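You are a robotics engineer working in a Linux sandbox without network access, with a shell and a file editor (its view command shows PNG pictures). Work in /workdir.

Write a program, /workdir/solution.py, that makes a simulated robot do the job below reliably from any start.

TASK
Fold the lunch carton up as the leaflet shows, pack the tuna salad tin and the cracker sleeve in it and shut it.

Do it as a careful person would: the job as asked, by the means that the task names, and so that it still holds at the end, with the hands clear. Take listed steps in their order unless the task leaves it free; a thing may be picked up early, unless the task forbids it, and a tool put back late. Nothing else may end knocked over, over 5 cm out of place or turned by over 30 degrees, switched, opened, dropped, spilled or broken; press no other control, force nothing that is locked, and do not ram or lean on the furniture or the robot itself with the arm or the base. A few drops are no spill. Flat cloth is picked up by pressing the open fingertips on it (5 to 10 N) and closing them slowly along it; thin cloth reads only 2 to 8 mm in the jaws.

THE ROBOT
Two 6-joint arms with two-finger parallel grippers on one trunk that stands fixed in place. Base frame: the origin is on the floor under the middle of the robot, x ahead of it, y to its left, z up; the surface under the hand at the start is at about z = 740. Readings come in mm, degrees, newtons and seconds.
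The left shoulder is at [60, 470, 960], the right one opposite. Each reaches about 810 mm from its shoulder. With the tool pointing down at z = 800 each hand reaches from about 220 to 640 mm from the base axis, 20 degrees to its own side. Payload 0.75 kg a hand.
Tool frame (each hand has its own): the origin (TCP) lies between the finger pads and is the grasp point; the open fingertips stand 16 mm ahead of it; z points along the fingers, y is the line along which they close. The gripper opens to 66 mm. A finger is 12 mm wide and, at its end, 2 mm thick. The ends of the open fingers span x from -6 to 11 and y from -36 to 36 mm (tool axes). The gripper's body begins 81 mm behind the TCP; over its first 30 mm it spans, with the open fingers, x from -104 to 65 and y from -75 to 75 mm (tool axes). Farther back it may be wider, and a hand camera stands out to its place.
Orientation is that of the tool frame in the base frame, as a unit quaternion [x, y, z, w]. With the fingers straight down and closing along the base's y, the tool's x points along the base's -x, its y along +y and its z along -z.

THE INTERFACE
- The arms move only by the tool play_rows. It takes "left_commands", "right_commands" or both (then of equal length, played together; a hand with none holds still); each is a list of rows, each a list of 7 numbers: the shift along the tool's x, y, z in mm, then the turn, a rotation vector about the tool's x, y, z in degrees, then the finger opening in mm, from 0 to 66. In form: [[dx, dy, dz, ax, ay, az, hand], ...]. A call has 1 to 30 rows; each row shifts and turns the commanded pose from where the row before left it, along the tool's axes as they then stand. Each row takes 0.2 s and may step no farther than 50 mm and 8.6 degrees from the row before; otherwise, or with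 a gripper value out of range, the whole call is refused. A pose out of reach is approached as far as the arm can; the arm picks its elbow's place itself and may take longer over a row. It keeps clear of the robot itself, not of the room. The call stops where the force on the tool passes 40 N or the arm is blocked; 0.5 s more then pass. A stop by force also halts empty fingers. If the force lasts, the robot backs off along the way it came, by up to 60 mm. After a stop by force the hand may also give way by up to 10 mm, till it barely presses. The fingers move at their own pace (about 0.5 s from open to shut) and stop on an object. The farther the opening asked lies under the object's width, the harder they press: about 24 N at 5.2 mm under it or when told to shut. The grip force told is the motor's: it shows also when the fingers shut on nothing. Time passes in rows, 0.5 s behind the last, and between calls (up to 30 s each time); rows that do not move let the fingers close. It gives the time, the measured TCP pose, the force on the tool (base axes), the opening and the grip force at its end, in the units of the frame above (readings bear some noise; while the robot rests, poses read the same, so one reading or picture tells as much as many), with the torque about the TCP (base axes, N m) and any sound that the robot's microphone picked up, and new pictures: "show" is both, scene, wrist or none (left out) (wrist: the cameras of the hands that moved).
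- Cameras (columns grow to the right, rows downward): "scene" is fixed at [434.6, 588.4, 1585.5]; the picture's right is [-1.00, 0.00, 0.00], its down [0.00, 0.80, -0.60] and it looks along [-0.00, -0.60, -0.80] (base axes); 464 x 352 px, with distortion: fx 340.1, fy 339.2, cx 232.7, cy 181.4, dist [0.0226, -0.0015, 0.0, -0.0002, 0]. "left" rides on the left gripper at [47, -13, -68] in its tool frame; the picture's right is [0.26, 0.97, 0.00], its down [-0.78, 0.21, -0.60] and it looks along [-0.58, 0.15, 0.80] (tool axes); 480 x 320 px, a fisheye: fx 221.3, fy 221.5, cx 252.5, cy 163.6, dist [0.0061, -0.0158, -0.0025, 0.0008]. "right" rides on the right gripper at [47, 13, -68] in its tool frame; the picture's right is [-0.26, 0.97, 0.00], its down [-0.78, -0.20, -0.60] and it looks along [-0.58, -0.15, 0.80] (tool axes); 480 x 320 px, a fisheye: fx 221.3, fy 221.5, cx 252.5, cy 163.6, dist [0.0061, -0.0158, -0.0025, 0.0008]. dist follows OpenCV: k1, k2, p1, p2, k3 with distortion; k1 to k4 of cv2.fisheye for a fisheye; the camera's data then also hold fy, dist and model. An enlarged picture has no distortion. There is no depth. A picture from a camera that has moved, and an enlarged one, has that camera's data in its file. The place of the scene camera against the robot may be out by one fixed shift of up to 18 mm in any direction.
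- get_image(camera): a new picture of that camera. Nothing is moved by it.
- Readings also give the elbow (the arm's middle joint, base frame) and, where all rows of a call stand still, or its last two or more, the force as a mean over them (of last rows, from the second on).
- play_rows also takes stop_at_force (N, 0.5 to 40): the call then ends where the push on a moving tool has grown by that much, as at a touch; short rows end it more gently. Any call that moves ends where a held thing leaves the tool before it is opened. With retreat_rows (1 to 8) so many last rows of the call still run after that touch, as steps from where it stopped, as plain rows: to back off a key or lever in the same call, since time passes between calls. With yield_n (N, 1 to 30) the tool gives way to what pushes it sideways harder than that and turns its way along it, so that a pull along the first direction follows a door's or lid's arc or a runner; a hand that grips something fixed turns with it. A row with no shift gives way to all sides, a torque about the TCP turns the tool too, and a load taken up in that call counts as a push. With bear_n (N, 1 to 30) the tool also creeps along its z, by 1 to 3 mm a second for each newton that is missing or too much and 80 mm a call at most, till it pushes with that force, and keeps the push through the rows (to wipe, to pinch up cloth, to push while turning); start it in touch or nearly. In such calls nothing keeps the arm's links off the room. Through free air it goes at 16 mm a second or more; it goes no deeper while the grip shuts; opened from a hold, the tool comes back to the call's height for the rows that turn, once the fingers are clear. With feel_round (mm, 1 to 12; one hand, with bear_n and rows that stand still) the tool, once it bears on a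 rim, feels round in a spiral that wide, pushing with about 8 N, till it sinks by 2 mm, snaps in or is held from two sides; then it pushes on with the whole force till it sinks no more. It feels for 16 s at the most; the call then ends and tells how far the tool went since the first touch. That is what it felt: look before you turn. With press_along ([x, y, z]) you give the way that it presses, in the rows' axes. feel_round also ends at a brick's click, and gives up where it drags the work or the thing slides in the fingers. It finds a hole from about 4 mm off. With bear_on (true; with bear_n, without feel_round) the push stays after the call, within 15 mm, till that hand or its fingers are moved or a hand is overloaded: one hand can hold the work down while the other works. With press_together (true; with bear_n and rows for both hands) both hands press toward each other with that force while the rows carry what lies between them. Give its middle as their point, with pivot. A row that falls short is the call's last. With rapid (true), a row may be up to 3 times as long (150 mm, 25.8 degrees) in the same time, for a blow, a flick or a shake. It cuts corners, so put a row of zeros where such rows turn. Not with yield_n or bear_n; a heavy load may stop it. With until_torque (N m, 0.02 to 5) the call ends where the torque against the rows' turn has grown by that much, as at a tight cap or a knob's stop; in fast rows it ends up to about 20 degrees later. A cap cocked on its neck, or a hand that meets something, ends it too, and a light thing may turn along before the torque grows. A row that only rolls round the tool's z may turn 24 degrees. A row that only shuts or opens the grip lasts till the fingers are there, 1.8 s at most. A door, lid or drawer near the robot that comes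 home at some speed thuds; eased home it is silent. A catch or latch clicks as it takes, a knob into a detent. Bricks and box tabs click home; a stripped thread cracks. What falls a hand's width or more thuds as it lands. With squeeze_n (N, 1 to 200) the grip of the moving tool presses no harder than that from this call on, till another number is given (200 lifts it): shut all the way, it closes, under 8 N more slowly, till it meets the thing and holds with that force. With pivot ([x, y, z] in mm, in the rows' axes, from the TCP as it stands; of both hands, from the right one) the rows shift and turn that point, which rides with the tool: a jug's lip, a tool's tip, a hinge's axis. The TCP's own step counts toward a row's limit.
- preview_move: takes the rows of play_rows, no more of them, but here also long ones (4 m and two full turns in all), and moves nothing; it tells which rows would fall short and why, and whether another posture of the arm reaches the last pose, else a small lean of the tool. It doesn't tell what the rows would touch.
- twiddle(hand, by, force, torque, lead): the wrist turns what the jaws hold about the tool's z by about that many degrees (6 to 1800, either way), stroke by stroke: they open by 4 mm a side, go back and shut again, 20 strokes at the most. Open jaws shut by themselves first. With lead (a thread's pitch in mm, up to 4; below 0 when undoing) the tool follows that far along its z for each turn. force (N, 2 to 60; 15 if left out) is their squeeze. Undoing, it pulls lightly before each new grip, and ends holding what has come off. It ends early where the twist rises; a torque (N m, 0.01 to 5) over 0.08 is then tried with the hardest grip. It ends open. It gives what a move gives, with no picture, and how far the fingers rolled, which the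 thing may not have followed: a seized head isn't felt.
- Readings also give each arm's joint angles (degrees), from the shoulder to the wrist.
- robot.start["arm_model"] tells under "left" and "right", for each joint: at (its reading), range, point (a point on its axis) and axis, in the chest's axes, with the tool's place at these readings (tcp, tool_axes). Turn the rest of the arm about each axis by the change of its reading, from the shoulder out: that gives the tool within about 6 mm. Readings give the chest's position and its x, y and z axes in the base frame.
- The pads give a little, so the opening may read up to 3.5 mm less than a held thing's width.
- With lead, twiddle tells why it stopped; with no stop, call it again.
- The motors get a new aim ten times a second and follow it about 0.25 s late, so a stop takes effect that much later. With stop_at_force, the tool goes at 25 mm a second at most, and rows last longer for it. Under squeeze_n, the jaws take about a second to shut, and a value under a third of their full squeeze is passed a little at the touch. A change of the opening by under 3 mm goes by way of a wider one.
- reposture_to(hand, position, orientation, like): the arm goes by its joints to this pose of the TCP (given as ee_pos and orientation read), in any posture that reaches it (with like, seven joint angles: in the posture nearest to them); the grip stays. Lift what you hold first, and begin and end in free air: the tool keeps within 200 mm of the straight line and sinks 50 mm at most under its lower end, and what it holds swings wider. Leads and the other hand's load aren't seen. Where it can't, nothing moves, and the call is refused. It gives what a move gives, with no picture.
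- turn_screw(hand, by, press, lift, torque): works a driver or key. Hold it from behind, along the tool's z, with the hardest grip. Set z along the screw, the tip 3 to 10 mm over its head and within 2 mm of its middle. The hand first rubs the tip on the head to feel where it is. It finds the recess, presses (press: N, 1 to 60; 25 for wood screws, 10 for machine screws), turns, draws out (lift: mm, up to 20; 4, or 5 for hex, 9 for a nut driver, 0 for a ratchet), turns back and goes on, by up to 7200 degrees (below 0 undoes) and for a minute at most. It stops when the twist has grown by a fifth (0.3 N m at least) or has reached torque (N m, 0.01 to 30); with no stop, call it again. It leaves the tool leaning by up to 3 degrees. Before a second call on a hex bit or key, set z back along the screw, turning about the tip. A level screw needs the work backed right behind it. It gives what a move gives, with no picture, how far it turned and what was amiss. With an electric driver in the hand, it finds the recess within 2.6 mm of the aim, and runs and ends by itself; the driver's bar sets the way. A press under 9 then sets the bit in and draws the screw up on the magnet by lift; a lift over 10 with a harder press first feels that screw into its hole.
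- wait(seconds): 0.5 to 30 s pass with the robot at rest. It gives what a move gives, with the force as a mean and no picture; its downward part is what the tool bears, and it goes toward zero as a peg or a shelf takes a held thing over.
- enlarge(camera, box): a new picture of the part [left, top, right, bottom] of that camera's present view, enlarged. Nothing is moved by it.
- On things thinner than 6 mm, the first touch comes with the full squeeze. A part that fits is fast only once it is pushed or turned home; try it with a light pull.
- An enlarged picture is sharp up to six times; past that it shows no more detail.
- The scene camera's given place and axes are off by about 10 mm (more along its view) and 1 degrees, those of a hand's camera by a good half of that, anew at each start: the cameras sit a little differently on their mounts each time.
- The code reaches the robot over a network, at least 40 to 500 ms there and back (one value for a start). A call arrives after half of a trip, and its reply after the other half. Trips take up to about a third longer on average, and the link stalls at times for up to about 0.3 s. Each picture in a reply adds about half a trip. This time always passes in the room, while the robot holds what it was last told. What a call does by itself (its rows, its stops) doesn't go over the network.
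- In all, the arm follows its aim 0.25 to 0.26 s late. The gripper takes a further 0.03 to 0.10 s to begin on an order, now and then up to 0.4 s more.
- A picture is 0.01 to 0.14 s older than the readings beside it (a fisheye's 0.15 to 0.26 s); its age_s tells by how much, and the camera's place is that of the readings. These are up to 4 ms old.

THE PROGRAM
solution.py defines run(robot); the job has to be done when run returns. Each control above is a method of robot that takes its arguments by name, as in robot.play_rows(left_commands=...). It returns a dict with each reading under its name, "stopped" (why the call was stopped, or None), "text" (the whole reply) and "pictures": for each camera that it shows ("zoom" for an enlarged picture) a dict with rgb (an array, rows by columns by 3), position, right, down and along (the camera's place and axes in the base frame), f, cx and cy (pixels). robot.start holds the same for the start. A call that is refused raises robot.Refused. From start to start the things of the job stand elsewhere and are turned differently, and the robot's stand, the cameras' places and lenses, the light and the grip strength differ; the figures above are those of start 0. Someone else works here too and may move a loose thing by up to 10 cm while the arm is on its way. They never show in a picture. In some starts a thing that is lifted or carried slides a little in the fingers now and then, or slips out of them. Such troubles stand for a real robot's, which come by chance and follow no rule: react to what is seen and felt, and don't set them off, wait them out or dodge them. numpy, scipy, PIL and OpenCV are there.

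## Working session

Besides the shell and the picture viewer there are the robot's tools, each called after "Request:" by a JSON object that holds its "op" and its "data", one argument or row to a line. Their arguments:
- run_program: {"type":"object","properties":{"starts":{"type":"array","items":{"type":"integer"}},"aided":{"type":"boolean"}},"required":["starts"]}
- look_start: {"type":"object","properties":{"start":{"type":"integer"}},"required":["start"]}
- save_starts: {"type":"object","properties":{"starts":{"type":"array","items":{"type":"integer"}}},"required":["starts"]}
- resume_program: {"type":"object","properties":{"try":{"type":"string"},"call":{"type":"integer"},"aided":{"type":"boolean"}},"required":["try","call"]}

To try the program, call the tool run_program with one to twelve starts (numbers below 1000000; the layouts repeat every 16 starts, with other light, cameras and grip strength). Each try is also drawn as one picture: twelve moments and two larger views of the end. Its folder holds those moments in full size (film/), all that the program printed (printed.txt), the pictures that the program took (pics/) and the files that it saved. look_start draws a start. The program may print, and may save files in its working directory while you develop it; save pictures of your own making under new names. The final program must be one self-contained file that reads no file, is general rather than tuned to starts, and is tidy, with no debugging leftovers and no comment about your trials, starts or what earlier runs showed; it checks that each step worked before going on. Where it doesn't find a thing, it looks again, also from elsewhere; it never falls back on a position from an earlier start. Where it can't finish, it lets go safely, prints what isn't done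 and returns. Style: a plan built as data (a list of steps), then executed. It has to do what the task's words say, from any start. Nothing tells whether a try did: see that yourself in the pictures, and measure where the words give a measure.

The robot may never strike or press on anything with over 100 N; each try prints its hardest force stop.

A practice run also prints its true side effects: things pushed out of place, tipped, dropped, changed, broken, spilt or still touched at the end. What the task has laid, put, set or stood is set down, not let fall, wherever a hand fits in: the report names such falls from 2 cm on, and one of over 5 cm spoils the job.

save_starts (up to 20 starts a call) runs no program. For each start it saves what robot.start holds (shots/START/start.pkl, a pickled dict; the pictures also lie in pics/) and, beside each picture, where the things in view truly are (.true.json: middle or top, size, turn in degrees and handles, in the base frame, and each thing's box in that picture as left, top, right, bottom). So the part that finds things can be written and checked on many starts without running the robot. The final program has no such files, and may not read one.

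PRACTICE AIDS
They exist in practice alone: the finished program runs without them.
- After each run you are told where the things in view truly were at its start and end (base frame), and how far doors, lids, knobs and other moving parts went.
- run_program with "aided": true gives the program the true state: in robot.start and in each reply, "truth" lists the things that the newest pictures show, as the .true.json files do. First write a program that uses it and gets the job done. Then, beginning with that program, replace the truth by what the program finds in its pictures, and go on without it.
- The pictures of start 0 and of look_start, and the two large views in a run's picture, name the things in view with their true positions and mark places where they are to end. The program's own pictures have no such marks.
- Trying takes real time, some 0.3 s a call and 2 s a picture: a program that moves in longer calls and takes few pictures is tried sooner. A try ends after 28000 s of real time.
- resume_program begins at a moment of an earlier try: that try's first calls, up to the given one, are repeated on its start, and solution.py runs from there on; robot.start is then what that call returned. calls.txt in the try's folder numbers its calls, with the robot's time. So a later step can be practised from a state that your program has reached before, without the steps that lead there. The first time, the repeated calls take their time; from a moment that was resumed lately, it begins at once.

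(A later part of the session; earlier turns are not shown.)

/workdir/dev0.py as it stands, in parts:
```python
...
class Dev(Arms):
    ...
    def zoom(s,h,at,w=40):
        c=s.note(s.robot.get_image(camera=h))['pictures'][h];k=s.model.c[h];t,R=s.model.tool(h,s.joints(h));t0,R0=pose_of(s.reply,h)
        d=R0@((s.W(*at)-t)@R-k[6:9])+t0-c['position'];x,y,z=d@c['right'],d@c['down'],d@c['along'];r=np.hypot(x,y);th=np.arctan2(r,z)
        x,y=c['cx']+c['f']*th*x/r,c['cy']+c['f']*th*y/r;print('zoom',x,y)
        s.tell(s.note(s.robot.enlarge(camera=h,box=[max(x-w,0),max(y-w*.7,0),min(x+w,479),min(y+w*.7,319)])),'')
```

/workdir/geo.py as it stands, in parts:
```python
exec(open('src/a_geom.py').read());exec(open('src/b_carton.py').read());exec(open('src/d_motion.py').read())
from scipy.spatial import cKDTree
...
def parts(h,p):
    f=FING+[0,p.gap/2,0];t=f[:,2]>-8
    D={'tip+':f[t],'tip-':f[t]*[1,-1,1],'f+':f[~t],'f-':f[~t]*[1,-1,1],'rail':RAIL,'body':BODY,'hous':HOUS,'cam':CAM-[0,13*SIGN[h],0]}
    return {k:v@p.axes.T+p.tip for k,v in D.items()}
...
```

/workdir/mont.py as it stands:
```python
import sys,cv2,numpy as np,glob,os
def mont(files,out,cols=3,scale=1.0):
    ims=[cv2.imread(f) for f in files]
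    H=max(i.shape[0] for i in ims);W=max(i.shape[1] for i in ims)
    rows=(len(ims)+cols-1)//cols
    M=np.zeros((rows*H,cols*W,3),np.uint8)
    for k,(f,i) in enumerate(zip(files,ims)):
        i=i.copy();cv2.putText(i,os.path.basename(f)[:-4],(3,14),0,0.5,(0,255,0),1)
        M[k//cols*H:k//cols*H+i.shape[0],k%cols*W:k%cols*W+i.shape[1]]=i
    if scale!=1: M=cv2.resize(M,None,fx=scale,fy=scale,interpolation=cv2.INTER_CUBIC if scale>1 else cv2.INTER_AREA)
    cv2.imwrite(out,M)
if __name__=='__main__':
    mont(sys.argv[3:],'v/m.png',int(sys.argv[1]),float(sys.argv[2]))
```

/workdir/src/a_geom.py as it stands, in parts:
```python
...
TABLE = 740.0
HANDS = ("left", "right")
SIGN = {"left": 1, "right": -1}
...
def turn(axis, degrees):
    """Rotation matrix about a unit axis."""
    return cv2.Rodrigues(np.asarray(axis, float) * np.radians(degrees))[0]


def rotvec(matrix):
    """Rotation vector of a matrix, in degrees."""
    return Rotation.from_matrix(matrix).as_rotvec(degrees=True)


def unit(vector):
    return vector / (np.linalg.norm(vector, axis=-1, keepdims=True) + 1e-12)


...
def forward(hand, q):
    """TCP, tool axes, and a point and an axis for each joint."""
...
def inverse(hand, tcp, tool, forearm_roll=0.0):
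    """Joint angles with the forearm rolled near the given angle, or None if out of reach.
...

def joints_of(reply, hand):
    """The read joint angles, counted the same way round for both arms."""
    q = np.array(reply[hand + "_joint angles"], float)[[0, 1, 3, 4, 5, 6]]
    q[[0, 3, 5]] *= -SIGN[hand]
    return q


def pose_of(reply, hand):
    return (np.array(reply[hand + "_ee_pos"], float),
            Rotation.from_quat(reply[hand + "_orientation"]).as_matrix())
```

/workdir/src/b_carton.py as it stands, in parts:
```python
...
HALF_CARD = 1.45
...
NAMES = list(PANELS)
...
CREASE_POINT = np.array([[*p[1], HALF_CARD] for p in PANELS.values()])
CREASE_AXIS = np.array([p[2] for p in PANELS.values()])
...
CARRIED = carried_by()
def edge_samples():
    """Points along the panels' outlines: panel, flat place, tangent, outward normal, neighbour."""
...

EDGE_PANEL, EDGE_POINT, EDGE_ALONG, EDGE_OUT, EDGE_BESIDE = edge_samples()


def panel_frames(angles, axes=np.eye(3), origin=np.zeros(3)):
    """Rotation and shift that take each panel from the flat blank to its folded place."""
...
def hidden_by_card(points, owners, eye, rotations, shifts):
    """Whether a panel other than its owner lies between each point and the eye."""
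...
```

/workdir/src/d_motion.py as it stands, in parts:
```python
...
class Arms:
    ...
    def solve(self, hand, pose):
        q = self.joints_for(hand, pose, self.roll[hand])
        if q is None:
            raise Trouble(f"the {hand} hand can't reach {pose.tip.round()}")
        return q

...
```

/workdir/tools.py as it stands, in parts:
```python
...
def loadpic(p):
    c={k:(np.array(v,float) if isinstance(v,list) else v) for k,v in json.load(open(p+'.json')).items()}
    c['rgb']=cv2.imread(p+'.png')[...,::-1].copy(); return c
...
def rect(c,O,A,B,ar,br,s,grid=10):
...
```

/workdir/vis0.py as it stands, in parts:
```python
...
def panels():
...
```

View /workdir/v/m.png

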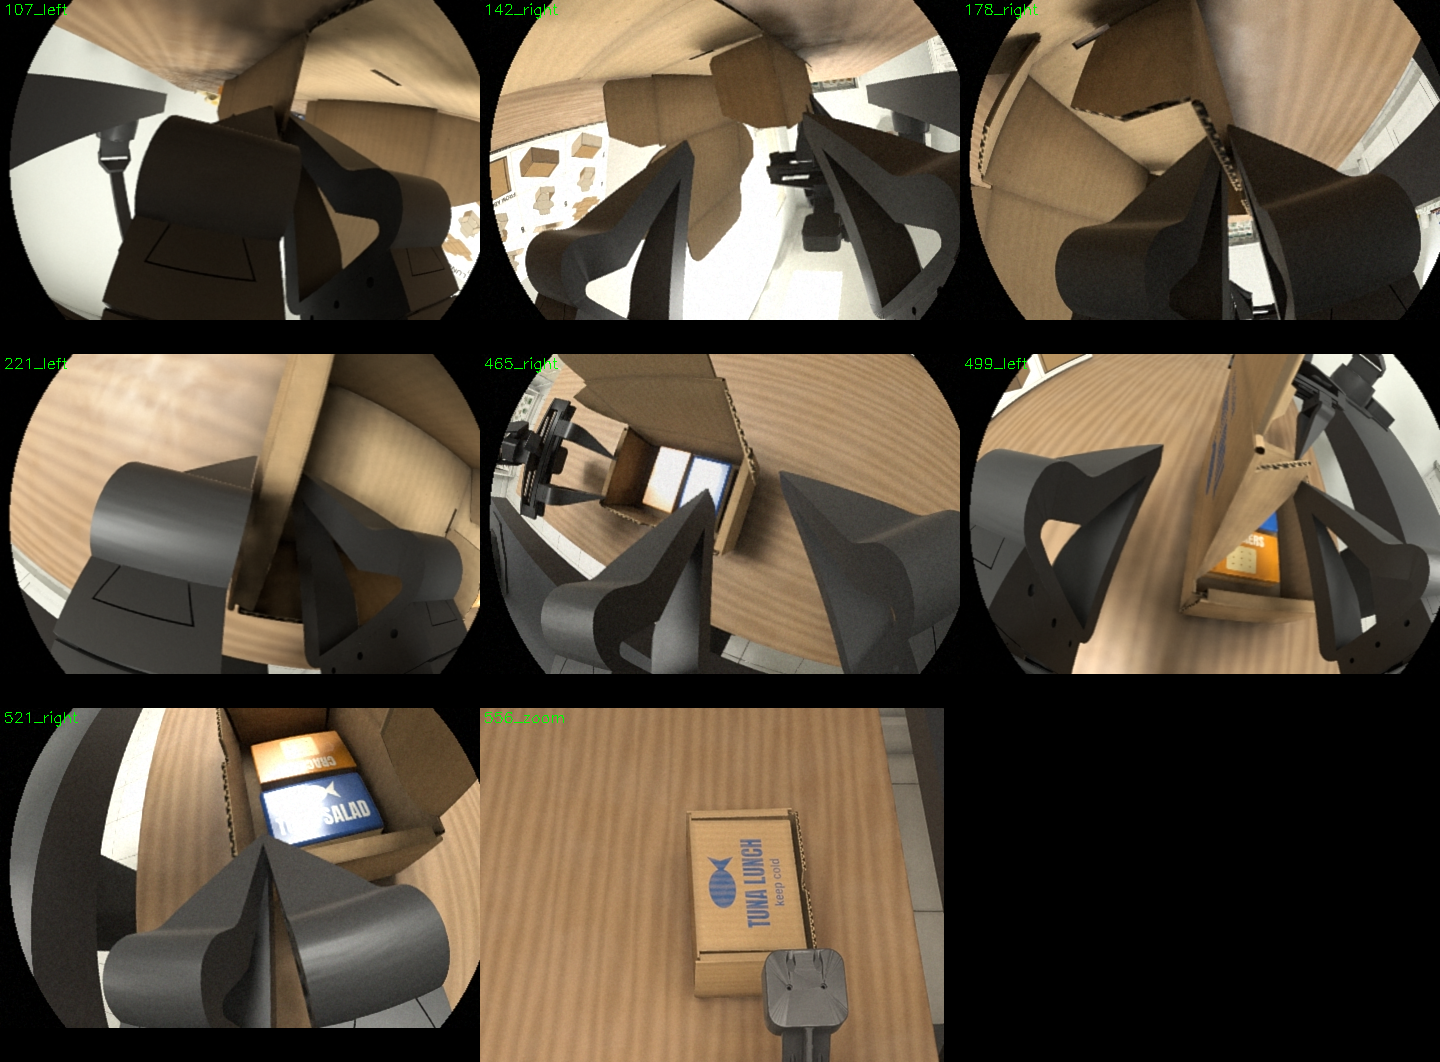

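```bash
cd /workdir; cat > t8.py <<'E'
exec(open('src/a_geom.py').read())
import pickle
np.set_printoptions(precision=3,suppress=True,linewidth=200)
for st in (0,1,7):
    D,T,am=pickle.load(open(f'runs/011_start{st}/calib.pkl','rb'))
    for hh in HANDS:
        E=[];M=[]
        for h,_,_,r,r2,r3 in D:
            if h!=hh: continue
            t,R=pose_of(r2,h);t2,R2=forward(h,joints_of(r2,h))[:2];c=r3['pictures'][h]
            E.append([*(t-t2),*rotvec(R@R2.T)]);M.append([*((c['position']-t)@R),*rotvec(R.T@np.c_[c['right'],c['down'],c['along']])])
        print(st,hh,np.mean(E,0),np.std(E,0));print('   ',np.mean(M,0),np.std(M,0))
print({k:v for k,v in r2.items() if k not in('text','pictures','truth')});print({k:v for k,v in c.items() if k!='rgb'})
for i in range(16):
    s=pickle.load(open(f'shots/{i}/start.pkl','rb'));c=s['pictures']['scene'];print(i,np.array(c['position']).round(),np.array(c['along']).round(2),round(c['f']),c['rgb'].shape[:2],s['chest position'],s['left_ee_pos'],s['right_ee_pos'])
E
python3 t8.py; cat runs/071_start0/pics/556_zoom.json; python3 -c "
import cv2;print(cv2.imread('runs/071_start0/pics/556_zoom.png').shape)"
```

```text
0 left [ 0.067  0.001 -0.07  -0.02  -0.011  0.034] [0.2   0.207 0.28  0.064 0.059 0.051]
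    [ 47.327 -13.246 -67.819 -31.166 -24.02   72.358] [0.539 0.268 0.229 0.056 0.064 0.046]
0 right [-0.051  0.028 -0.066  0.006  0.022 -0.038] [0.259 0.261 0.224 0.044 0.072 0.058]
    [ 47.557  12.642 -68.154 -25.656 -33.314 100.773] [0.239 0.252 0.126 0.069 0.063 0.05 ]
1 left [-0.022 -0.143 -0.005 -0.05  -0.008  0.011] [0.244 0.196 0.19  0.052 0.05  0.062]
    [ 47.361 -13.228 -67.956 -31.198 -24.028  72.383] [0.527 0.263 0.22  0.06  0.048 0.037]
1 right [-0.08   0.07  -0.016  0.023  0.041 -0.057] [0.273 0.216 0.356 0.067 0.069 0.082]
    [ 47.527  12.677 -68.195 -25.648 -33.325 100.727] [0.227 0.203 0.151 0.076 0.072 0.069]
7 left [-0.008 -0.063 -0.093 -0.046  0.007  0.03 ] [0.265 0.226 0.254 0.059 0.062 0.077]
    [ 47.717 -12.11  -68.38  -31.192 -23.993  72.414] [0.308 0.211 0.204 0.051 0.058 0.045]
7 right [-0.114  0.072 -0.037  0.03   0.027 -0.024] [0.225 0.271 0.323 0.06  0.071 0.047]
    [ 47.404  12.656 -67.895 -25.674 -33.368 100.737] [0.253 0.32  0.226 0.058 0.049 0.047]
{'stopped': None, 'time': 151.5, 'left_ee_pos': [300.0, 154.9, 831.1], 'left_orientation': [0.393, 0.729, 0.041, 0.559], 'left_contact_force': [-0.2, -1.0, 0.1], 'left_mean force': [0.38, -0.1, -0.25], 'left_moment': [0.05, -0.02, -0.02], 'left_finger_gap': 66.0, 'left_finger_force': 0.3, 'left_joint angles': [73.5, 27.2, 0.0, 141.3, 53.6, -61.0, -42.4], 'left_elbow': [113.9, 288.1, 1199.0], 'right_ee_pos': [362.7, -272.8, 869.0], 'right_orientation': [0.248, 0.871, 0.354, 0.234], 'right_contact_force': [4.5, 3.8, -3.9], 'right_mean force': [3.85, 2.92, -4.42], 'right_moment': [0.02, -0.08, 0.03], 'right_finger_gap': 66.0, 'right_finger_force': 0.2, 'right_joint angles': [27.5, 0.9, 0.0, 150.0, 152.8, 22.6, -90.7], 'right_elbow': [117.0, -440.1, 1258.8], 'chest position': [-0.0, -0.0, 959.9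], 'chest axes': [[1.0, 0.0, 0.0], [0.0, 1.0, 0.0], [0.0, 0.0, 1.0]]}
{'position': array([ 290. , -270.4,  910.9]), 'right': array([0.453, 0.453, 0.768]), 'down': array([ 0.193, -0.891,  0.412]), 'along': array([ 0.871, -0.038, -0.491]), 'f': 221.3, 'cx': 252.5, 'cy': 163.6, 'fy': 221.5, 'dist': array([ 0.006, -0.016, -0.003,  0.001]), 'model': 'fisheye', 'age_s': 0.192}
0 [ 435.  588. 1586.] [-0.  -0.6 -0.8] 340 (352, 464) [0.1, -0.1, 959.9] [334.8, 112.2, 982.3] [321.3, -146.0, 1000.4]
1 [ 430. -517. 1609.] [ 0.04  0.56 -0.83] 358 (352, 464) [0.0, -0.0, 959.9] [358.7, 214.9, 1051.7] [268.0, -108.7, 1065.1]
2 [ 237.  745. 1354.] [ 0.21 -0.74 -0.64] 370 (352, 464) [-0.1, -0.1, 959.9] [336.7, 106.7, 996.9] [389.0, -242.4, 1052.9]
3 [ 324. -554. 1566.] [ 0.1   0.61 -0.79] 425 (352, 464) [0.1, 0.1, 960.2] [398.7, 301.3, 977.9] [282.3, -59.4, 1055.9]
4 [ 286. -706. 1412.] [ 0.17  0.75 -0.63] 398 (352, 464) [0.2, 0.0, 959.8] [374.8, 184.5, 965.8] [355.5, -219.0, 1014.2]
5 [ -52. -698. 1848.] [ 0.35  0.53 -0.77] 478 (352, 464) [-0.0, -0.0, 959.9] [419.4, 218.1, 980.3] [373.4, -185.5, 984.3]
6 [ 254.  701. 1384.] [ 0.16 -0.74 -0.66] 423 (352, 464) [0.1, -0.0, 959.9] [315.1, 162.4, 1044.9] [338.2, -98.4, 974.8]
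7 [ 174.  744. 1358.] [ 0.3  -0.72 -0.63] 441 (352, 464) [-0.0, -0.0, 959.9] [360.7, 211.3, 993.8] [326.0, -135.5, 1011.9]
8 [ -41.  348. 1642.] [ 0.4  -0.4  -0.82] 372 (352, 464) [0.1, 0.0, 960.2] [383.6, 229.8, 1003.1] [337.8, -99.9, 1025.1]
9 [ 168.  492. 1612.] [ 0.27 -0.51 -0.82] 428 (352, 464) [0.3, 0.1, 959.8] [467.6, 350.7, 998.2] [348.9, -39.0, 965.3]
10 [  55. -490. 1565.] [ 0.36  0.53 -0.77] 419 (352, 464) [-0.1, 0.0, 959.9] [356.9, 218.5, 1021.5] [327.3, -131.4, 998.8]
11 [  55. 1036. 1557.] [ 0.28 -0.77 -0.58] 478 (352, 464) [-0.2, -0.1, 960.0] [317.0, 158.6, 1055.0] [373.3, -186.4, 965.6]
12 [ 182.  664. 1468.] [ 0.28 -0.63 -0.73] 420 (352, 464) [0.1, 0.0, 959.9] [366.1, 202.5, 1043.9] [337.1, -103.3, 1039.0]
13 [ 370. -682. 1490.] [ 0.1   0.7  -0.71] 361 (352, 464) [0.0, -0.0, 959.8] [311.0, 169.5, 1043.6] [279.3, -71.5, 1043.7]
14 [ 187. -693. 1486.] [ 0.25  0.69 -0.68] 382 (352, 464) [0.0, -0.1, 959.9] [334.0, 115.0, 983.1] [362.0, -208.5, 1050.8]
15 [ 122. -396. 1622.] [ 0.29  0.42 -0.86] 394 (352, 464) [-0.0, -0.0, 960.1] [350.5, 227.8, 1054.3] [328.4, -128.9, 1006.8]
{"position": [434.6, 588.4, 1585.5], "right": [-1.0, 0.0049, 0.0], "down": [0.0039, 0.8026, -0.5964], "along": [-0.0029, -0.5964, -0.8027], "f": 1053.3, "cx": 178.9, "cy": 145.8, "age_s": 0.088}(354, 464, 3)
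```

```bash
cd /workdir; cat > t9.py <<'E'
import json,glob,numpy as np
TR={}
for i in range(16):
    T={}
    for f in glob.glob(f'shots/{i}/pics/*.true.json'):
        j=json.load(open(f));j=j if isinstance(j,list) else j['things']
        T.update({t['name']:t for t in j})
    TR[i]=T
if __name__=='__main__':
  for i,T in TR.items():
    o=[]
    for n in ('lunch carton','tuna salad tin','cracker sleeve'):
        t=T.get(n)
        if t is None: o.append('?');continue
        a=np.radians(t['yaw']);e=abs(np.sin(a))*41+abs(np.cos(a))*26
        o.append('%4d %4d %4d'%(*t['centre'][:2],(t['yaw']+180)%180-90)+(' edge %4d'%(abs(t['centre'][1])-e) if n[0]!='l' else ''))
    print(i,' | '.join(o),[(n,*[int(x) for x in t['centre'][:2]]) for n,t in T.items() if not n.startswith(('lunch','tuna','crack')) and 'centre' in t])
E
python3 t9.py
```

```text
0  382   -1   -2 |  433  342   21 edge  294 |  360 -313    9 edge  268 []
1  364   51    7 |  411  304  -14 edge  257 |  437 -295   -9 edge  250 []
2  345  -27  -28 |  333  303    8 edge  258 |  445 -318   -3 edge  275 []
3  340   69   22 |  415  351   27 edge  302 |  293 -229    8 edge  184 []
4  354  -33   37 |  357  306  -12 edge  260 |  389 -297   26 edge  248 []
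5  360  -26   16 |  408  353  -29 edge  304 |  294 -309   -7 edge  265 []
6  334   72   19 |  368  303  -14 edge  256 |  385 -301   -7 edge  257 []
7  328   26    5 |  354  321   18 edge  273 |  329 -301   11 edge  255 []
8  327   14   17 |  432  310  -16 edge  263 |  308 -285    8 edge  240 []
9  368   89  -34 |  379  353  -22 edge  305 |  370 -192  -34 edge  143 []
10  356   26   26 |  414  329   -4 edge  286 |  376 -317  -31 edge  268 []
11  387    8   29 |  414  342  -21 edge  294 |  336 -301  -27 edge  252 []
12  332   22    1 |  349  327  -11 edge  281 |  406 -263   -4 edge  220 []
13  369   86  -24 |  366  323   29 edge  274 |  440 -341   26 edge  292 []
14  362  -36  -22 |  430  333  -31 edge  284 |  376 -348  -19 edge  300 []
15  332   60   22 |  404  354   37 edge  305 |  383 -319   34 edge  270 []
```

```bash
cd /workdir; python3 - <<'E'
s=open('src/a_geom.py').read()
i=s.index('def joints_of')
s=s[:i]+'''def pose_of(reply, hand):
    return (np.array(reply[hand + "_ee_pos"], float),
            Rotation.from_quat(reply[hand + "_orientation"]).as_matrix())


def joints_of(reply, hand):
    """The read joint angles, counted the same way round for both arms and refined by the read TCP."""
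    q = np.array(reply[hand + "_joint angles"], float)[[0, 1, 3, 4, 5, 6]]
    q[[0, 3, 5]] *= -SIGN[hand]
    tcp, _, points, axes = forward(hand, q)
    q[:3] += np.degrees(np.linalg.lstsq(np.cross(axes[:3], tcp - points[:3]).T,
                                        pose_of(reply, hand)[0] - tcp, rcond=0.05)[0])
    return q
'''
open('src/a_geom.py','w').write(s)
s=open('src/b_carton.py').read()
s=s.replace('''EDGE_PANEL, EDGE_POINT, EDGE_ALONG, EDGE_OUT, EDGE_BESIDE = edge_samples()
''','''EDGE_PANEL, EDGE_POINT, EDGE_ALONG, EDGE_OUT, EDGE_BESIDE = edge_samples()
EDGE_CREASE = np.where(EDGE_BESIDE < 0, 0, np.maximum(EDGE_PANEL, EDGE_BESIDE))
''')
s+='''

def visible_edges(eye, folds, rotations, shifts):
    """Panel, place, tangent and outward normal of the edge points that the eye can see."""
    axes, fold = rotations[EDGE_PANEL], folds[EDGE_CREASE]
    point, along, out = (np.einsum("nij,nj->ni", axes, v) for v in (EDGE_POINT, EDGE_ALONG, EDGE_OUT))
    point += shifts[EDGE_PANEL]
    face = np.sign(((eye - point) * axes[..., 2]).sum(1, keepdims=True))
    point += HALF_CARD * face * (axes[..., 2] - np.clip(fold / 90, -1, 1)[:, None] * out)
    seen = (EDGE_BESIDE < 0) | (abs(fold) > 30)
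    seen[seen] = ~hidden_by_card(point[seen], EDGE_PANEL[seen], eye, rotations, shifts)
    return EDGE_PANEL[seen], point[seen], along[seen], out[seen]
'''
open('src/b_carton.py','w').write(s)
E
cat > src/c_vision.py <<'E'


# ------------------------------------------------------------------ vision
# One state vector holds all that is estimated: for each arm its joint offsets, its camera's mount and its
# base; the scene camera's error; the carton's x, y and heading; and the angle of every crease.

ARM = {"left": slice(0, 15), "right": slice(15, 30)}
SCENE, PLACE, FOLDS = slice(30, 36), slice(36, 39), slice(39, 39 + len(NAMES))
ARM_DOUBT = [0.7, 0.6, 0.6, 2.2, 2.2, 2.2, 5, 5, 5, 0.4, 0.4, 0.4, 4, 4, 4]
CAMERA_DOUBT = 2 * ARM_DOUBT + [12, 12, 14, 1, 1, 1]
VIEW_DOUBT = np.array([0.5, 0.5, 0.5, 0.12, 0.12, 0.12])
BEARINGS = 12


def sample(image, pixels):
    grid = pixels.reshape(len(pixels), -1, 2).astype(np.float32)
    return cv2.remap(image, grid[..., 0], grid[..., 1], cv2.INTER_LINEAR).reshape(*pixels.shape[:-1], -1)


def blur(image, width):
    return cv2.GaussianBlur(image, (0, 0), width)


def twists(axes, pivots, origin):
    """Shift of the origin and turn for one degree about each axis, as columns."""
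    return np.r_[np.radians(np.cross(axes, origin - pivots)).T, axes.T]


def free_twists(axes, pivot, origin):
    """The same for a body that may shift along three axes and turn about them."""
    return np.c_[np.r_[axes, np.zeros((3, 3))], twists(axes.T, pivot, origin)]


def edge_strength(slopes, normal, raised):
    """How clearly card ends here: by its tint against the table and, where it is raised, by any shading."""
    across = slopes[..., 0::2] * normal[..., :1] + slopes[..., 1::2] * normal[..., 1:]
    askew = abs(slopes[..., 0::2] * normal[..., 1:] - slopes[..., 1::2] * normal[..., :1]) / 2
    return np.maximum(np.maximum(-across[..., 0] - askew[..., 0], 0) / 0.02,
                      raised * (abs(across[..., 1]) - askew[..., 1]) / 0.04)


class View:
    """A picture, the joint angles that it was taken at, and its edges outside the robot's own parts."""

    def __init__(self, camera, picture, joints=None):
        self.camera, self.picture, self.joints = camera, picture, joints
        self.eye = np.array(picture["position"], float)
        self.axes = np.c_[picture["right"], picture["down"], picture["along"]]
        self.colour = np.log(blur(picture["rgb"].astype(np.float32), 0.7) + 12)
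        red, green, blue = cv2.split(self.colour)
        robot = (red - blue < 0.3) & (red < 4.8)
        robot = cv2.morphologyEx(robot.astype(np.uint8), cv2.MORPH_OPEN, np.ones((6, 6)))
        self.clear = cv2.erode(1 - robot, np.ones((9, 9)), borderValue=0).astype(np.float32)
        self.slopes = np.dstack([cv2.Sobel(channel, -1, *way) * self.clear / 8
                                 for channel in (3 * green - 2 * red, green) for way in ((1, 0), (0, 1))])
        self.maps = np.array([[self.edge_map(2 * np.pi * k / BEARINGS, raised) for k in range(BEARINGS)]
                              for raised in (0, 1)])

    def edge_map(self, bearing, raised):
        """At half size: how much more of an edge with this normal lies near each pixel than around it."""
        strength = edge_strength(self.slopes, np.float32([np.cos(bearing), np.sin(bearing)]), raised) ** 2
        strength = cv2.pyrDown(strength / (1 + strength))
        return np.pad((blur(strength, 0.9) - blur(strength, 5))[1:-1, 1:-1], 1)

    def pixels(self, local):
        """Where points given in the camera's axes show."""
        lens = self.picture
        k = lens.get("dist", np.zeros(5))
        radius = np.hypot(local[..., :1], local[..., 1:2]) + 1e-6
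        if lens.get("model") == "fisheye":
            spread = np.minimum(np.arctan2(radius, local[..., 2:]), 1.5)
            spread = spread * np.polyval([*k[::-1], 1], spread ** 2)
        else:
            spread = radius / np.maximum(local[..., 2:], 1)
            spread = spread * np.polyval([k[4], k[1], k[0], 1], spread ** 2)
        return local[..., :2] * (spread / radius) * [lens["f"], lens.get("fy", lens["f"])] + [lens["cx"], lens["cy"]]

    def support(self, pixels, normal, raised):
        """The edge maps' values at these pixels."""
        bearing = np.rint(np.arctan2(normal[:, 1], normal[:, 0]) * BEARINGS / 2 / np.pi).astype(int)
        cell = np.clip(np.rint(pixels / 2).astype(int), 0, np.array(self.maps.shape[:1:-1]) - 1)
        return self.maps[raised.astype(int), bearing % BEARINGS, cell[..., 1], cell[..., 0]]


def carton_frame(state):
    x, y, heading = state[PLACE]
    return turn(Z, heading), np.array([x, y, TABLE])


def camera_of(view, state):
    """True place and axes of a view's camera, and how each state entry moves the carton against it."""
    origin, motion = carton_frame(state)[1], np.zeros((6, len(state)))
    motion[:, PLACE] = np.eye(6)[:, [0, 1, 5]]
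    if view.camera == "scene":
        motion[:, SCENE] = -free_twists(np.eye(3), view.eye, origin)
        return view.eye + state[SCENE][:3], turn(state[SCENE][3:], 1) @ view.axes, motion
    offsets, mount_shift, mount_turn, base = np.split(state[ARM[view.camera]], [6, 9, 12])
    read_tcp, read_tool = forward(view.camera, view.joints)[:2]
    tcp, tool, points, axes = forward(view.camera, view.joints + offsets)
    eye = tcp + base + tool @ ((view.eye - read_tcp) @ read_tool + mount_shift)
    motion[:, ARM[view.camera]] = -np.c_[twists(axes, points + base, origin),
                                         free_twists(tool, eye, origin), np.eye(6, 3)]
    return eye, tool @ turn(mount_turn, 1) @ read_tool.T @ view.axes, motion


class Outline:
    """The carton's edges as they should show in a view."""

    def __init__(self, view, state):
        self.view, self.origin = view, carton_frame(state)[1]
        self.eye, self.axes, self.motion = camera_of(view, state)
        self.frames = panel_frames(state[FOLDS], *carton_frame(state))
        edges = visible_edges(self.eye, state[FOLDS], *self.frames)
        far = np.linalg.norm(edges[1] - self.eye, axis=1) > 70
        self.panel, self.point, along, out = (column[far] for column in edges)
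        self.pixel = self.project(self.point)
        along, out = (self.project(self.point + way) - self.pixel for way in (along, out))
        self.tangent = unit(along)
        self.normal = self.tangent[:, ::-1] * [1, -1]
        self.normal *= np.sign((out * self.normal).sum(1, keepdims=True))
        self.length = np.minimum(np.linalg.norm(along, axis=1) / 0.75, 1)
        self.raised = self.point[:, 2] > TABLE + 8

    def project(self, points):
        return self.view.pixels((points - self.eye) @ self.axes)

    def score(self):
        return self.view.support(self.pixel, self.normal, self.raised) @ self.length

    def scores(self, changes, panels):
        """Scores of the given panels after each of many changes of the state that fold nothing."""
        pick = np.flatnonzero(panels[self.panel])[::3]
        twist = changes @ self.motion.T
        turns = Rotation.from_rotvec(twist[:, 3:], degrees=True).as_matrix()
        moved = (self.point[pick] - self.origin) @ turns.transpose(0, 2, 1) + self.origin + twist[:, None, :3]
        return self.view.support(self.project(moved), self.normal[pick], self.raised[pick]) @ self.length[pick]

    def offsets(self, width):
        """How far across each edge point the picture's edge lies, and how surely there is one."""
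        steps = np.linspace(-3 * width - 1, 3 * width + 1, 19)
        line = self.pixel[:, None] + steps[:, None] * self.normal[:, None]
        slopes = sum(sample(self.view.slopes, line + k * self.tangent[:, None]) for k in (-1.5, 0, 1.5)) / 3
        odds = edge_strength(slopes, self.normal[:, None], self.raised[:, None]) ** 3
        odds = odds / (1 + odds * width ** 3 / 200) * np.exp(-steps ** 2 / 2 / width ** 2) * (steps[1] - steps[0])
        total = odds.sum(1) + 1e-9
        return odds @ steps / total, total / (total + 3)

    def agreement(self):
        """Length of the edges that are found where they should be, and of all that are in clear view."""
        offset, sure = self.offsets(1.2)
        return np.array([sure * (abs(offset) < 1.5), sample(self.view.clear, self.pixel)[:, 0]]) @ self.length

    def equations(self, width):
        """Normal equations for the change of state that takes the outline to the picture's edges."""
        offset, sure = self.offsets(width)
        weight = self.length * sure / (1 + (2 * offset / width) ** 2) / width ** 2
        slope = np.stack([((self.project(self.point + 0.1 * way) - self.pixel) * self.normal).sum(1) / 0.1
                          for way in np.eye(3)], 1)
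        by_twist = np.c_[slope, np.radians(np.cross(self.point - self.origin, slope))]
        rotations, shifts = self.frames
        creases = twists(np.einsum("nij,nj->ni", rotations, CREASE_AXIS),
                         np.einsum("nij,nj->ni", rotations, CREASE_POINT) + shifts, self.origin)
        rows = by_twist @ self.motion
        rows[:, FOLDS] = by_twist @ creases * CARRIED[self.panel]
        slack = by_twist @ free_twists(np.eye(3), self.eye, self.origin) * VIEW_DOUBT
        weighed = weight[:, None] * rows
        weighed -= weight[:, None] * slack @ np.linalg.solve(slack.T * weight @ slack + np.eye(6), slack.T @ weighed)
        return weighed.T @ rows, weighed.T @ offset


def total_score(views, state):
    return sum(Outline(view, state).score() for view in views)


def refine(views, state, prior, covariance, widths):
    """Draws the outline onto the pictures' edges, ever more narrowly; gives the state and its covariance."""
    for width in widths:
        information, pull = map(sum, zip(*(Outline(view, state).equations(width) for view in views)))
        posterior = covariance @ np.linalg.inv(np.eye(len(state)) + information @ covariance)
        state = prior + posterior @ (1.3 * pull + information @ (state - prior))
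    return state, posterior


def best_places(views, state, covariance, draws, panels, count):
    """The best few of many states drawn around this one, with the folds left as they are."""
    random, outlines = np.random.default_rng(0), [Outline(view, state) for view in views]
    values, vectors = np.linalg.eigh(covariance[:FOLDS.start, :FOLDS.start])
    spread = np.pad((vectors * np.sqrt(abs(values)))[:, values > 1e-6].T, ((0, 0), (0, len(NAMES))))

    def drawn(centre, reach, size):
        changes = centre + random.uniform(-reach, reach, (size, len(spread))) @ spread
        scores = sum(outline.scores(changes, panels) for outline in outlines)
        return scores.max(), changes[scores.argmax()]

    found = [drawn(drawn(0, 2, 400)[1], 4 / draws ** (1 / 3), 100) for _ in range(draws // 400)]
    return [state + change for _, change in sorted(found, key=lambda pair: -pair[0])[:count]]


def best_fold(views, state, crease, prior, doubt):
    """The state with one crease at the angle that suits the pictures best."""
    options = []
    for angle in np.arange(max(prior - 2.5 * doubt, -21), min(prior + 2.5 * doubt, 130), 3):
        option = state.copy()
        option[FOLDS][crease] = angle
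        options.append((total_score(views, option) - 0.1 * ((angle - prior) / doubt) ** 2, option))
    return max(options, key=lambda pair: pair[0])[1]


class World:
    """What is known of the arms' errors and of the carton."""

    def __init__(self):
        self.state = np.zeros(FOLDS.stop)
        self.state[PLACE] = 360, 0, 0

    def tool(self, hand, q):
        errors = self.state[ARM[hand]]
        tcp, axes = forward(hand, q + errors[:6])[:2]
        return tcp + errors[12:], axes

    def joints_for(self, hand, tcp, axes, roll):
        errors = self.state[ARM[hand]]
        q = inverse(hand, tcp - errors[12:], axes, roll)
        return None if q is None else q - errors[:6]

    def agreement(self, views, state):
        found, shown = sum(Outline(view, state).agreement() for view in views)
        return found / max(shown, 40)

    def calibrate(self, views):
        """Learns the arms' and cameras' errors from pictures of the flat blank; gives the views that fit."""
        doubt = np.diag(np.r_[CAMERA_DOUBT, 20, 20, 2, np.zeros(len(NAMES))] ** 2)
        state, covariance, fitting = self.state, doubt, []
        for view in 2 * views:
            if view not in fitting:
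                starts = [state] + best_places([view], state, covariance, 4000, np.ones(len(NAMES), bool), 4)
                fits = [refine([view], start, state, covariance, (5, 4, 3, 3, 2, 2, 1.5, 1.2)) for start in starts]
                fit = max(fits, key=lambda fit: total_score([view], fit[0]))
                if self.agreement([view], fit[0]) > 0.4:
                    state, covariance = fit
                    fitting.append(view)
        if fitting:
            self.state = refine(fitting, state, self.state, doubt, (2, 1.5, 1.2, 1.2, 1.2))[0]
        return fitting

    def locate(self, views, reach, doubts):
        """Finds the carton within reach mm and the angles of its creases, given how doubtful each is."""
        prior, loose = self.state, doubts > 6
        covariance = np.diag(np.r_[np.zeros(PLACE.start), reach / 2, reach / 2, reach / 5, doubts] ** 2)
        starts = best_places(views, prior, covariance, max(1200, int(5 * reach ** 2)), CARRIED @ loose == 0, 3)
        steady = covariance * np.r_[np.ones(FOLDS.start), ~loose]
        fits = [refine(views, start, prior, steady, (3, 2, 1.5))[0] for start in [prior] + starts]
        state = max(fits, key=lambda fit: total_score(views, fit))
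        for crease in np.flatnonzero(loose):
            state = best_fold(views, state, crease, prior[FOLDS][crease], doubts[crease])
        state = refine(views, state, prior, covariance, (3, 2, 2, 1.5, 1.2, 1.2))[0]
        return state, self.agreement(views, state)
E
cat > t10.py <<'E'
for f in 'a_geom b_carton c_vision'.split(): exec(open(f'src/{f}.py').read())
import pickle,time,glob,sys
from tools import loadpic
np.set_printoptions(precision=2,suppress=True,linewidth=200)
CAL=eval(open('cal.txt').read());TR={0:(382.03,-1.41,-1.85),1:(363.54,50.75,6.75),7:(327.68,25.75,4.95)}
for st in (0,1,7):
    D,T,am=pickle.load(open(f'runs/011_start{st}/calib.pkl','rb'));t0=time.time()
    sc=View('scene',loadpic(sorted(glob.glob(f'runs/011_start{st}/pics/*zoom.png'))[0][:-4]))
    V=[View(h,r3['pictures'][h],joints_of(r2,h)) for h,_,_,r,r2,r3 in D];t1=time.time()
    w=World();w.state,ag=w.locate([sc],130,np.zeros(len(NAMES)));print(w.state[PLACE]-TR[st],ag);t2=time.time()
    ok=w.calibrate([sc]+V);print(len(ok),w.state[PLACE]-TR[st],w.state[SCENE],t1-t0,t2-t1,time.time()-t2)
    for h in HANDS: print(w.state[ARM[h]]);print(np.array(CAL[st,h]))
    print(np.array([w.agreement([v],w.state) for v in V]))
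E
python3 t10.py
```

```text
[-9.69  7.39 -0.41] 0.49491794252827676
51 [-5.19 -1.52 -0.18] [ -5.64 -11.3    6.09   0.03  -0.56   0.24] 5.9939446449279785 3.040111541748047 21.92026686668396
[ 0.16 -0.31 -0.1  -1.58  1.47  1.32 -5.97 -6.85 -7.22  0.08 -0.32  0.09  0.89  0.49 -2.63]
[ 0.41 -0.2  -0.21 -1.54  1.44  1.28 -5.95 -6.52 -7.14  0.13 -0.33  0.18  3.67  0.86 -2.03]
[ 0.14 -0.25 -0.01 -0.5   1.85 -1.7   2.17 -5.65  2.44  0.12 -0.33 -0.02 -0.44  1.12 -3.27]
[ 0.22 -0.19 -0.03 -0.53  1.9  -1.75  2.   -5.47  2.04  0.17 -0.38 -0.03  5.76  2.87 -3.36]
[0.93 0.93 0.9  0.89 0.94 0.95 0.96 0.97 0.96 0.95 0.94 0.94 0.94 0.94 0.95 0.95 0.95 0.97 0.97 0.95 0.93 0.9  0.93 0.96 0.99 0.86 0.82 0.89 0.84 0.89 0.86 0.82 0.84 0.81 0.85 0.82 0.83 0.83 0.86
 0.88 0.86 0.8  0.95 0.9  0.96 0.94 0.96 0.78 0.96 0.95]
[ 4.6  18.48 -1.05] 0.42372286821962446
50 [-1.48 -1.98  0.06] [ -5.17 -12.98   9.01  -0.19  -0.67   1.08] 7.260584115982056 3.7374861240386963 23.550169706344604
[ 0.92 -0.55 -0.02 -3.59  1.47  1.39  1.46 -1.3  -0.39  0.35 -0.15  0.05  2.8   1.24 -2.69]
[ 0.93 -0.52 -0.11 -3.58  1.46  1.41  1.3  -1.25 -0.7   0.37 -0.14  0.1   3.9   3.02 -2.87]
[ 0.19  0.01  0.   -1.15  0.11  0.64  0.08  1.38 -5.43  0.35 -0.05  0.01 -1.98  1.02 -1.15]
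[ 0.13  0.04  0.01 -1.12  0.13  0.57 -0.02  1.36 -6.15  0.36 -0.02  0.03 -0.77  3.78 -1.36]
[0.97 0.95 0.91 0.96 0.93 0.97 0.94 0.95 0.99 0.97 0.96 0.97 0.97 0.98 0.98 0.98 0.97 0.98 0.98 0.98 0.9  0.9  0.94 0.92 0.76 0.96 0.89 0.92 0.94 0.94 0.94 0.95 0.88 0.9  0.96 0.92 0.85 0.89 0.85
 0.93 0.93 0.93 0.95 0.94 0.95 0.95 0.25 0.84 0.98 0.96]
[  6.46 -10.03   0.43] 0.4877863284128155
50 [ 5.34 -3.08 -0.32] [-3.38 11.15  2.15 -0.21 -0.77 -0.5 ] 5.635613679885864 2.7870609760284424 20.959924936294556
[ 0.46  0.    0.19 -2.14 -2.39  3.73 -0.2   0.67  3.11  0.18  0.2   0.12 -0.5  -1.13  1.19]
[ 0.73 -0.24  0.52 -2.1  -2.4   3.56  0.04  0.57  1.62  0.12  0.2   0.23 -6.27 -0.87 -0.14]
[-0.74 -0.24  0.3   0.89 -0.56 -1.27  4.58  3.38 -9.24 -0.67  0.01 -0.05  0.92 -0.39 -1.51]
[-0.41 -0.17  0.3   0.86 -0.53 -1.25  4.62  3.46 -9.83 -0.67  0.01 -0.09 -1.23  1.6  -1.28]
[0.95 0.83 0.9  0.86 0.91 0.95 0.95 0.97 0.98 0.94 0.95 0.98 0.98 0.97 0.96 0.96 0.95 0.97 0.55 0.84 0.97 0.95 0.95 0.83 0.98 0.93 0.76 0.84 0.85 0.93 0.9  0.82 0.76 0.88 0.89 0.87 0.75 0.81 0.81
 0.87 0.84 0.81 0.97 0.95 0.96 0.96 0.05 0.86 1.   0.91]
```

```bash
cd /workdir; cat > t11.py <<'E'
from tools import *
from t9 import TR
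rows=[]
for n,h in (('tuna salad tin','left'),('cracker sleeve','right')):
    for cam in ('scene',h):
        rows.append(np.hstack([rect(loadpic(f'shots/{i}/pics/000_{cam}'),[*TR[i][n]['centre'][:2],758],[1,0,0],[0,-1,0],(-55,55),(-70,70),.9,0) for i in range(16)]))
cv2.imwrite('v/m.png',np.vstack(rows))
E
python3 t11.py; cp v/m.png v/a.png; python3 mont.py 4 .8 $(ls runs/069_start0/pics/*right.png | head -4) $(ls runs/067_start0/pics/*left.png | head -4); python3 -c "
import cv2,numpy as np
a=cv2.imread('v/a.png');b=cv2.imread('v/m.png');w=max(a.shape[1],b.shape[1]);p=lambda x:np.pad(x,((0,0),(0,w-x.shape[1]),(0,0)));cv2.imwrite('v/m.png',np.vstack([p(a),p(b)]))"
```

```text
(no output)
```

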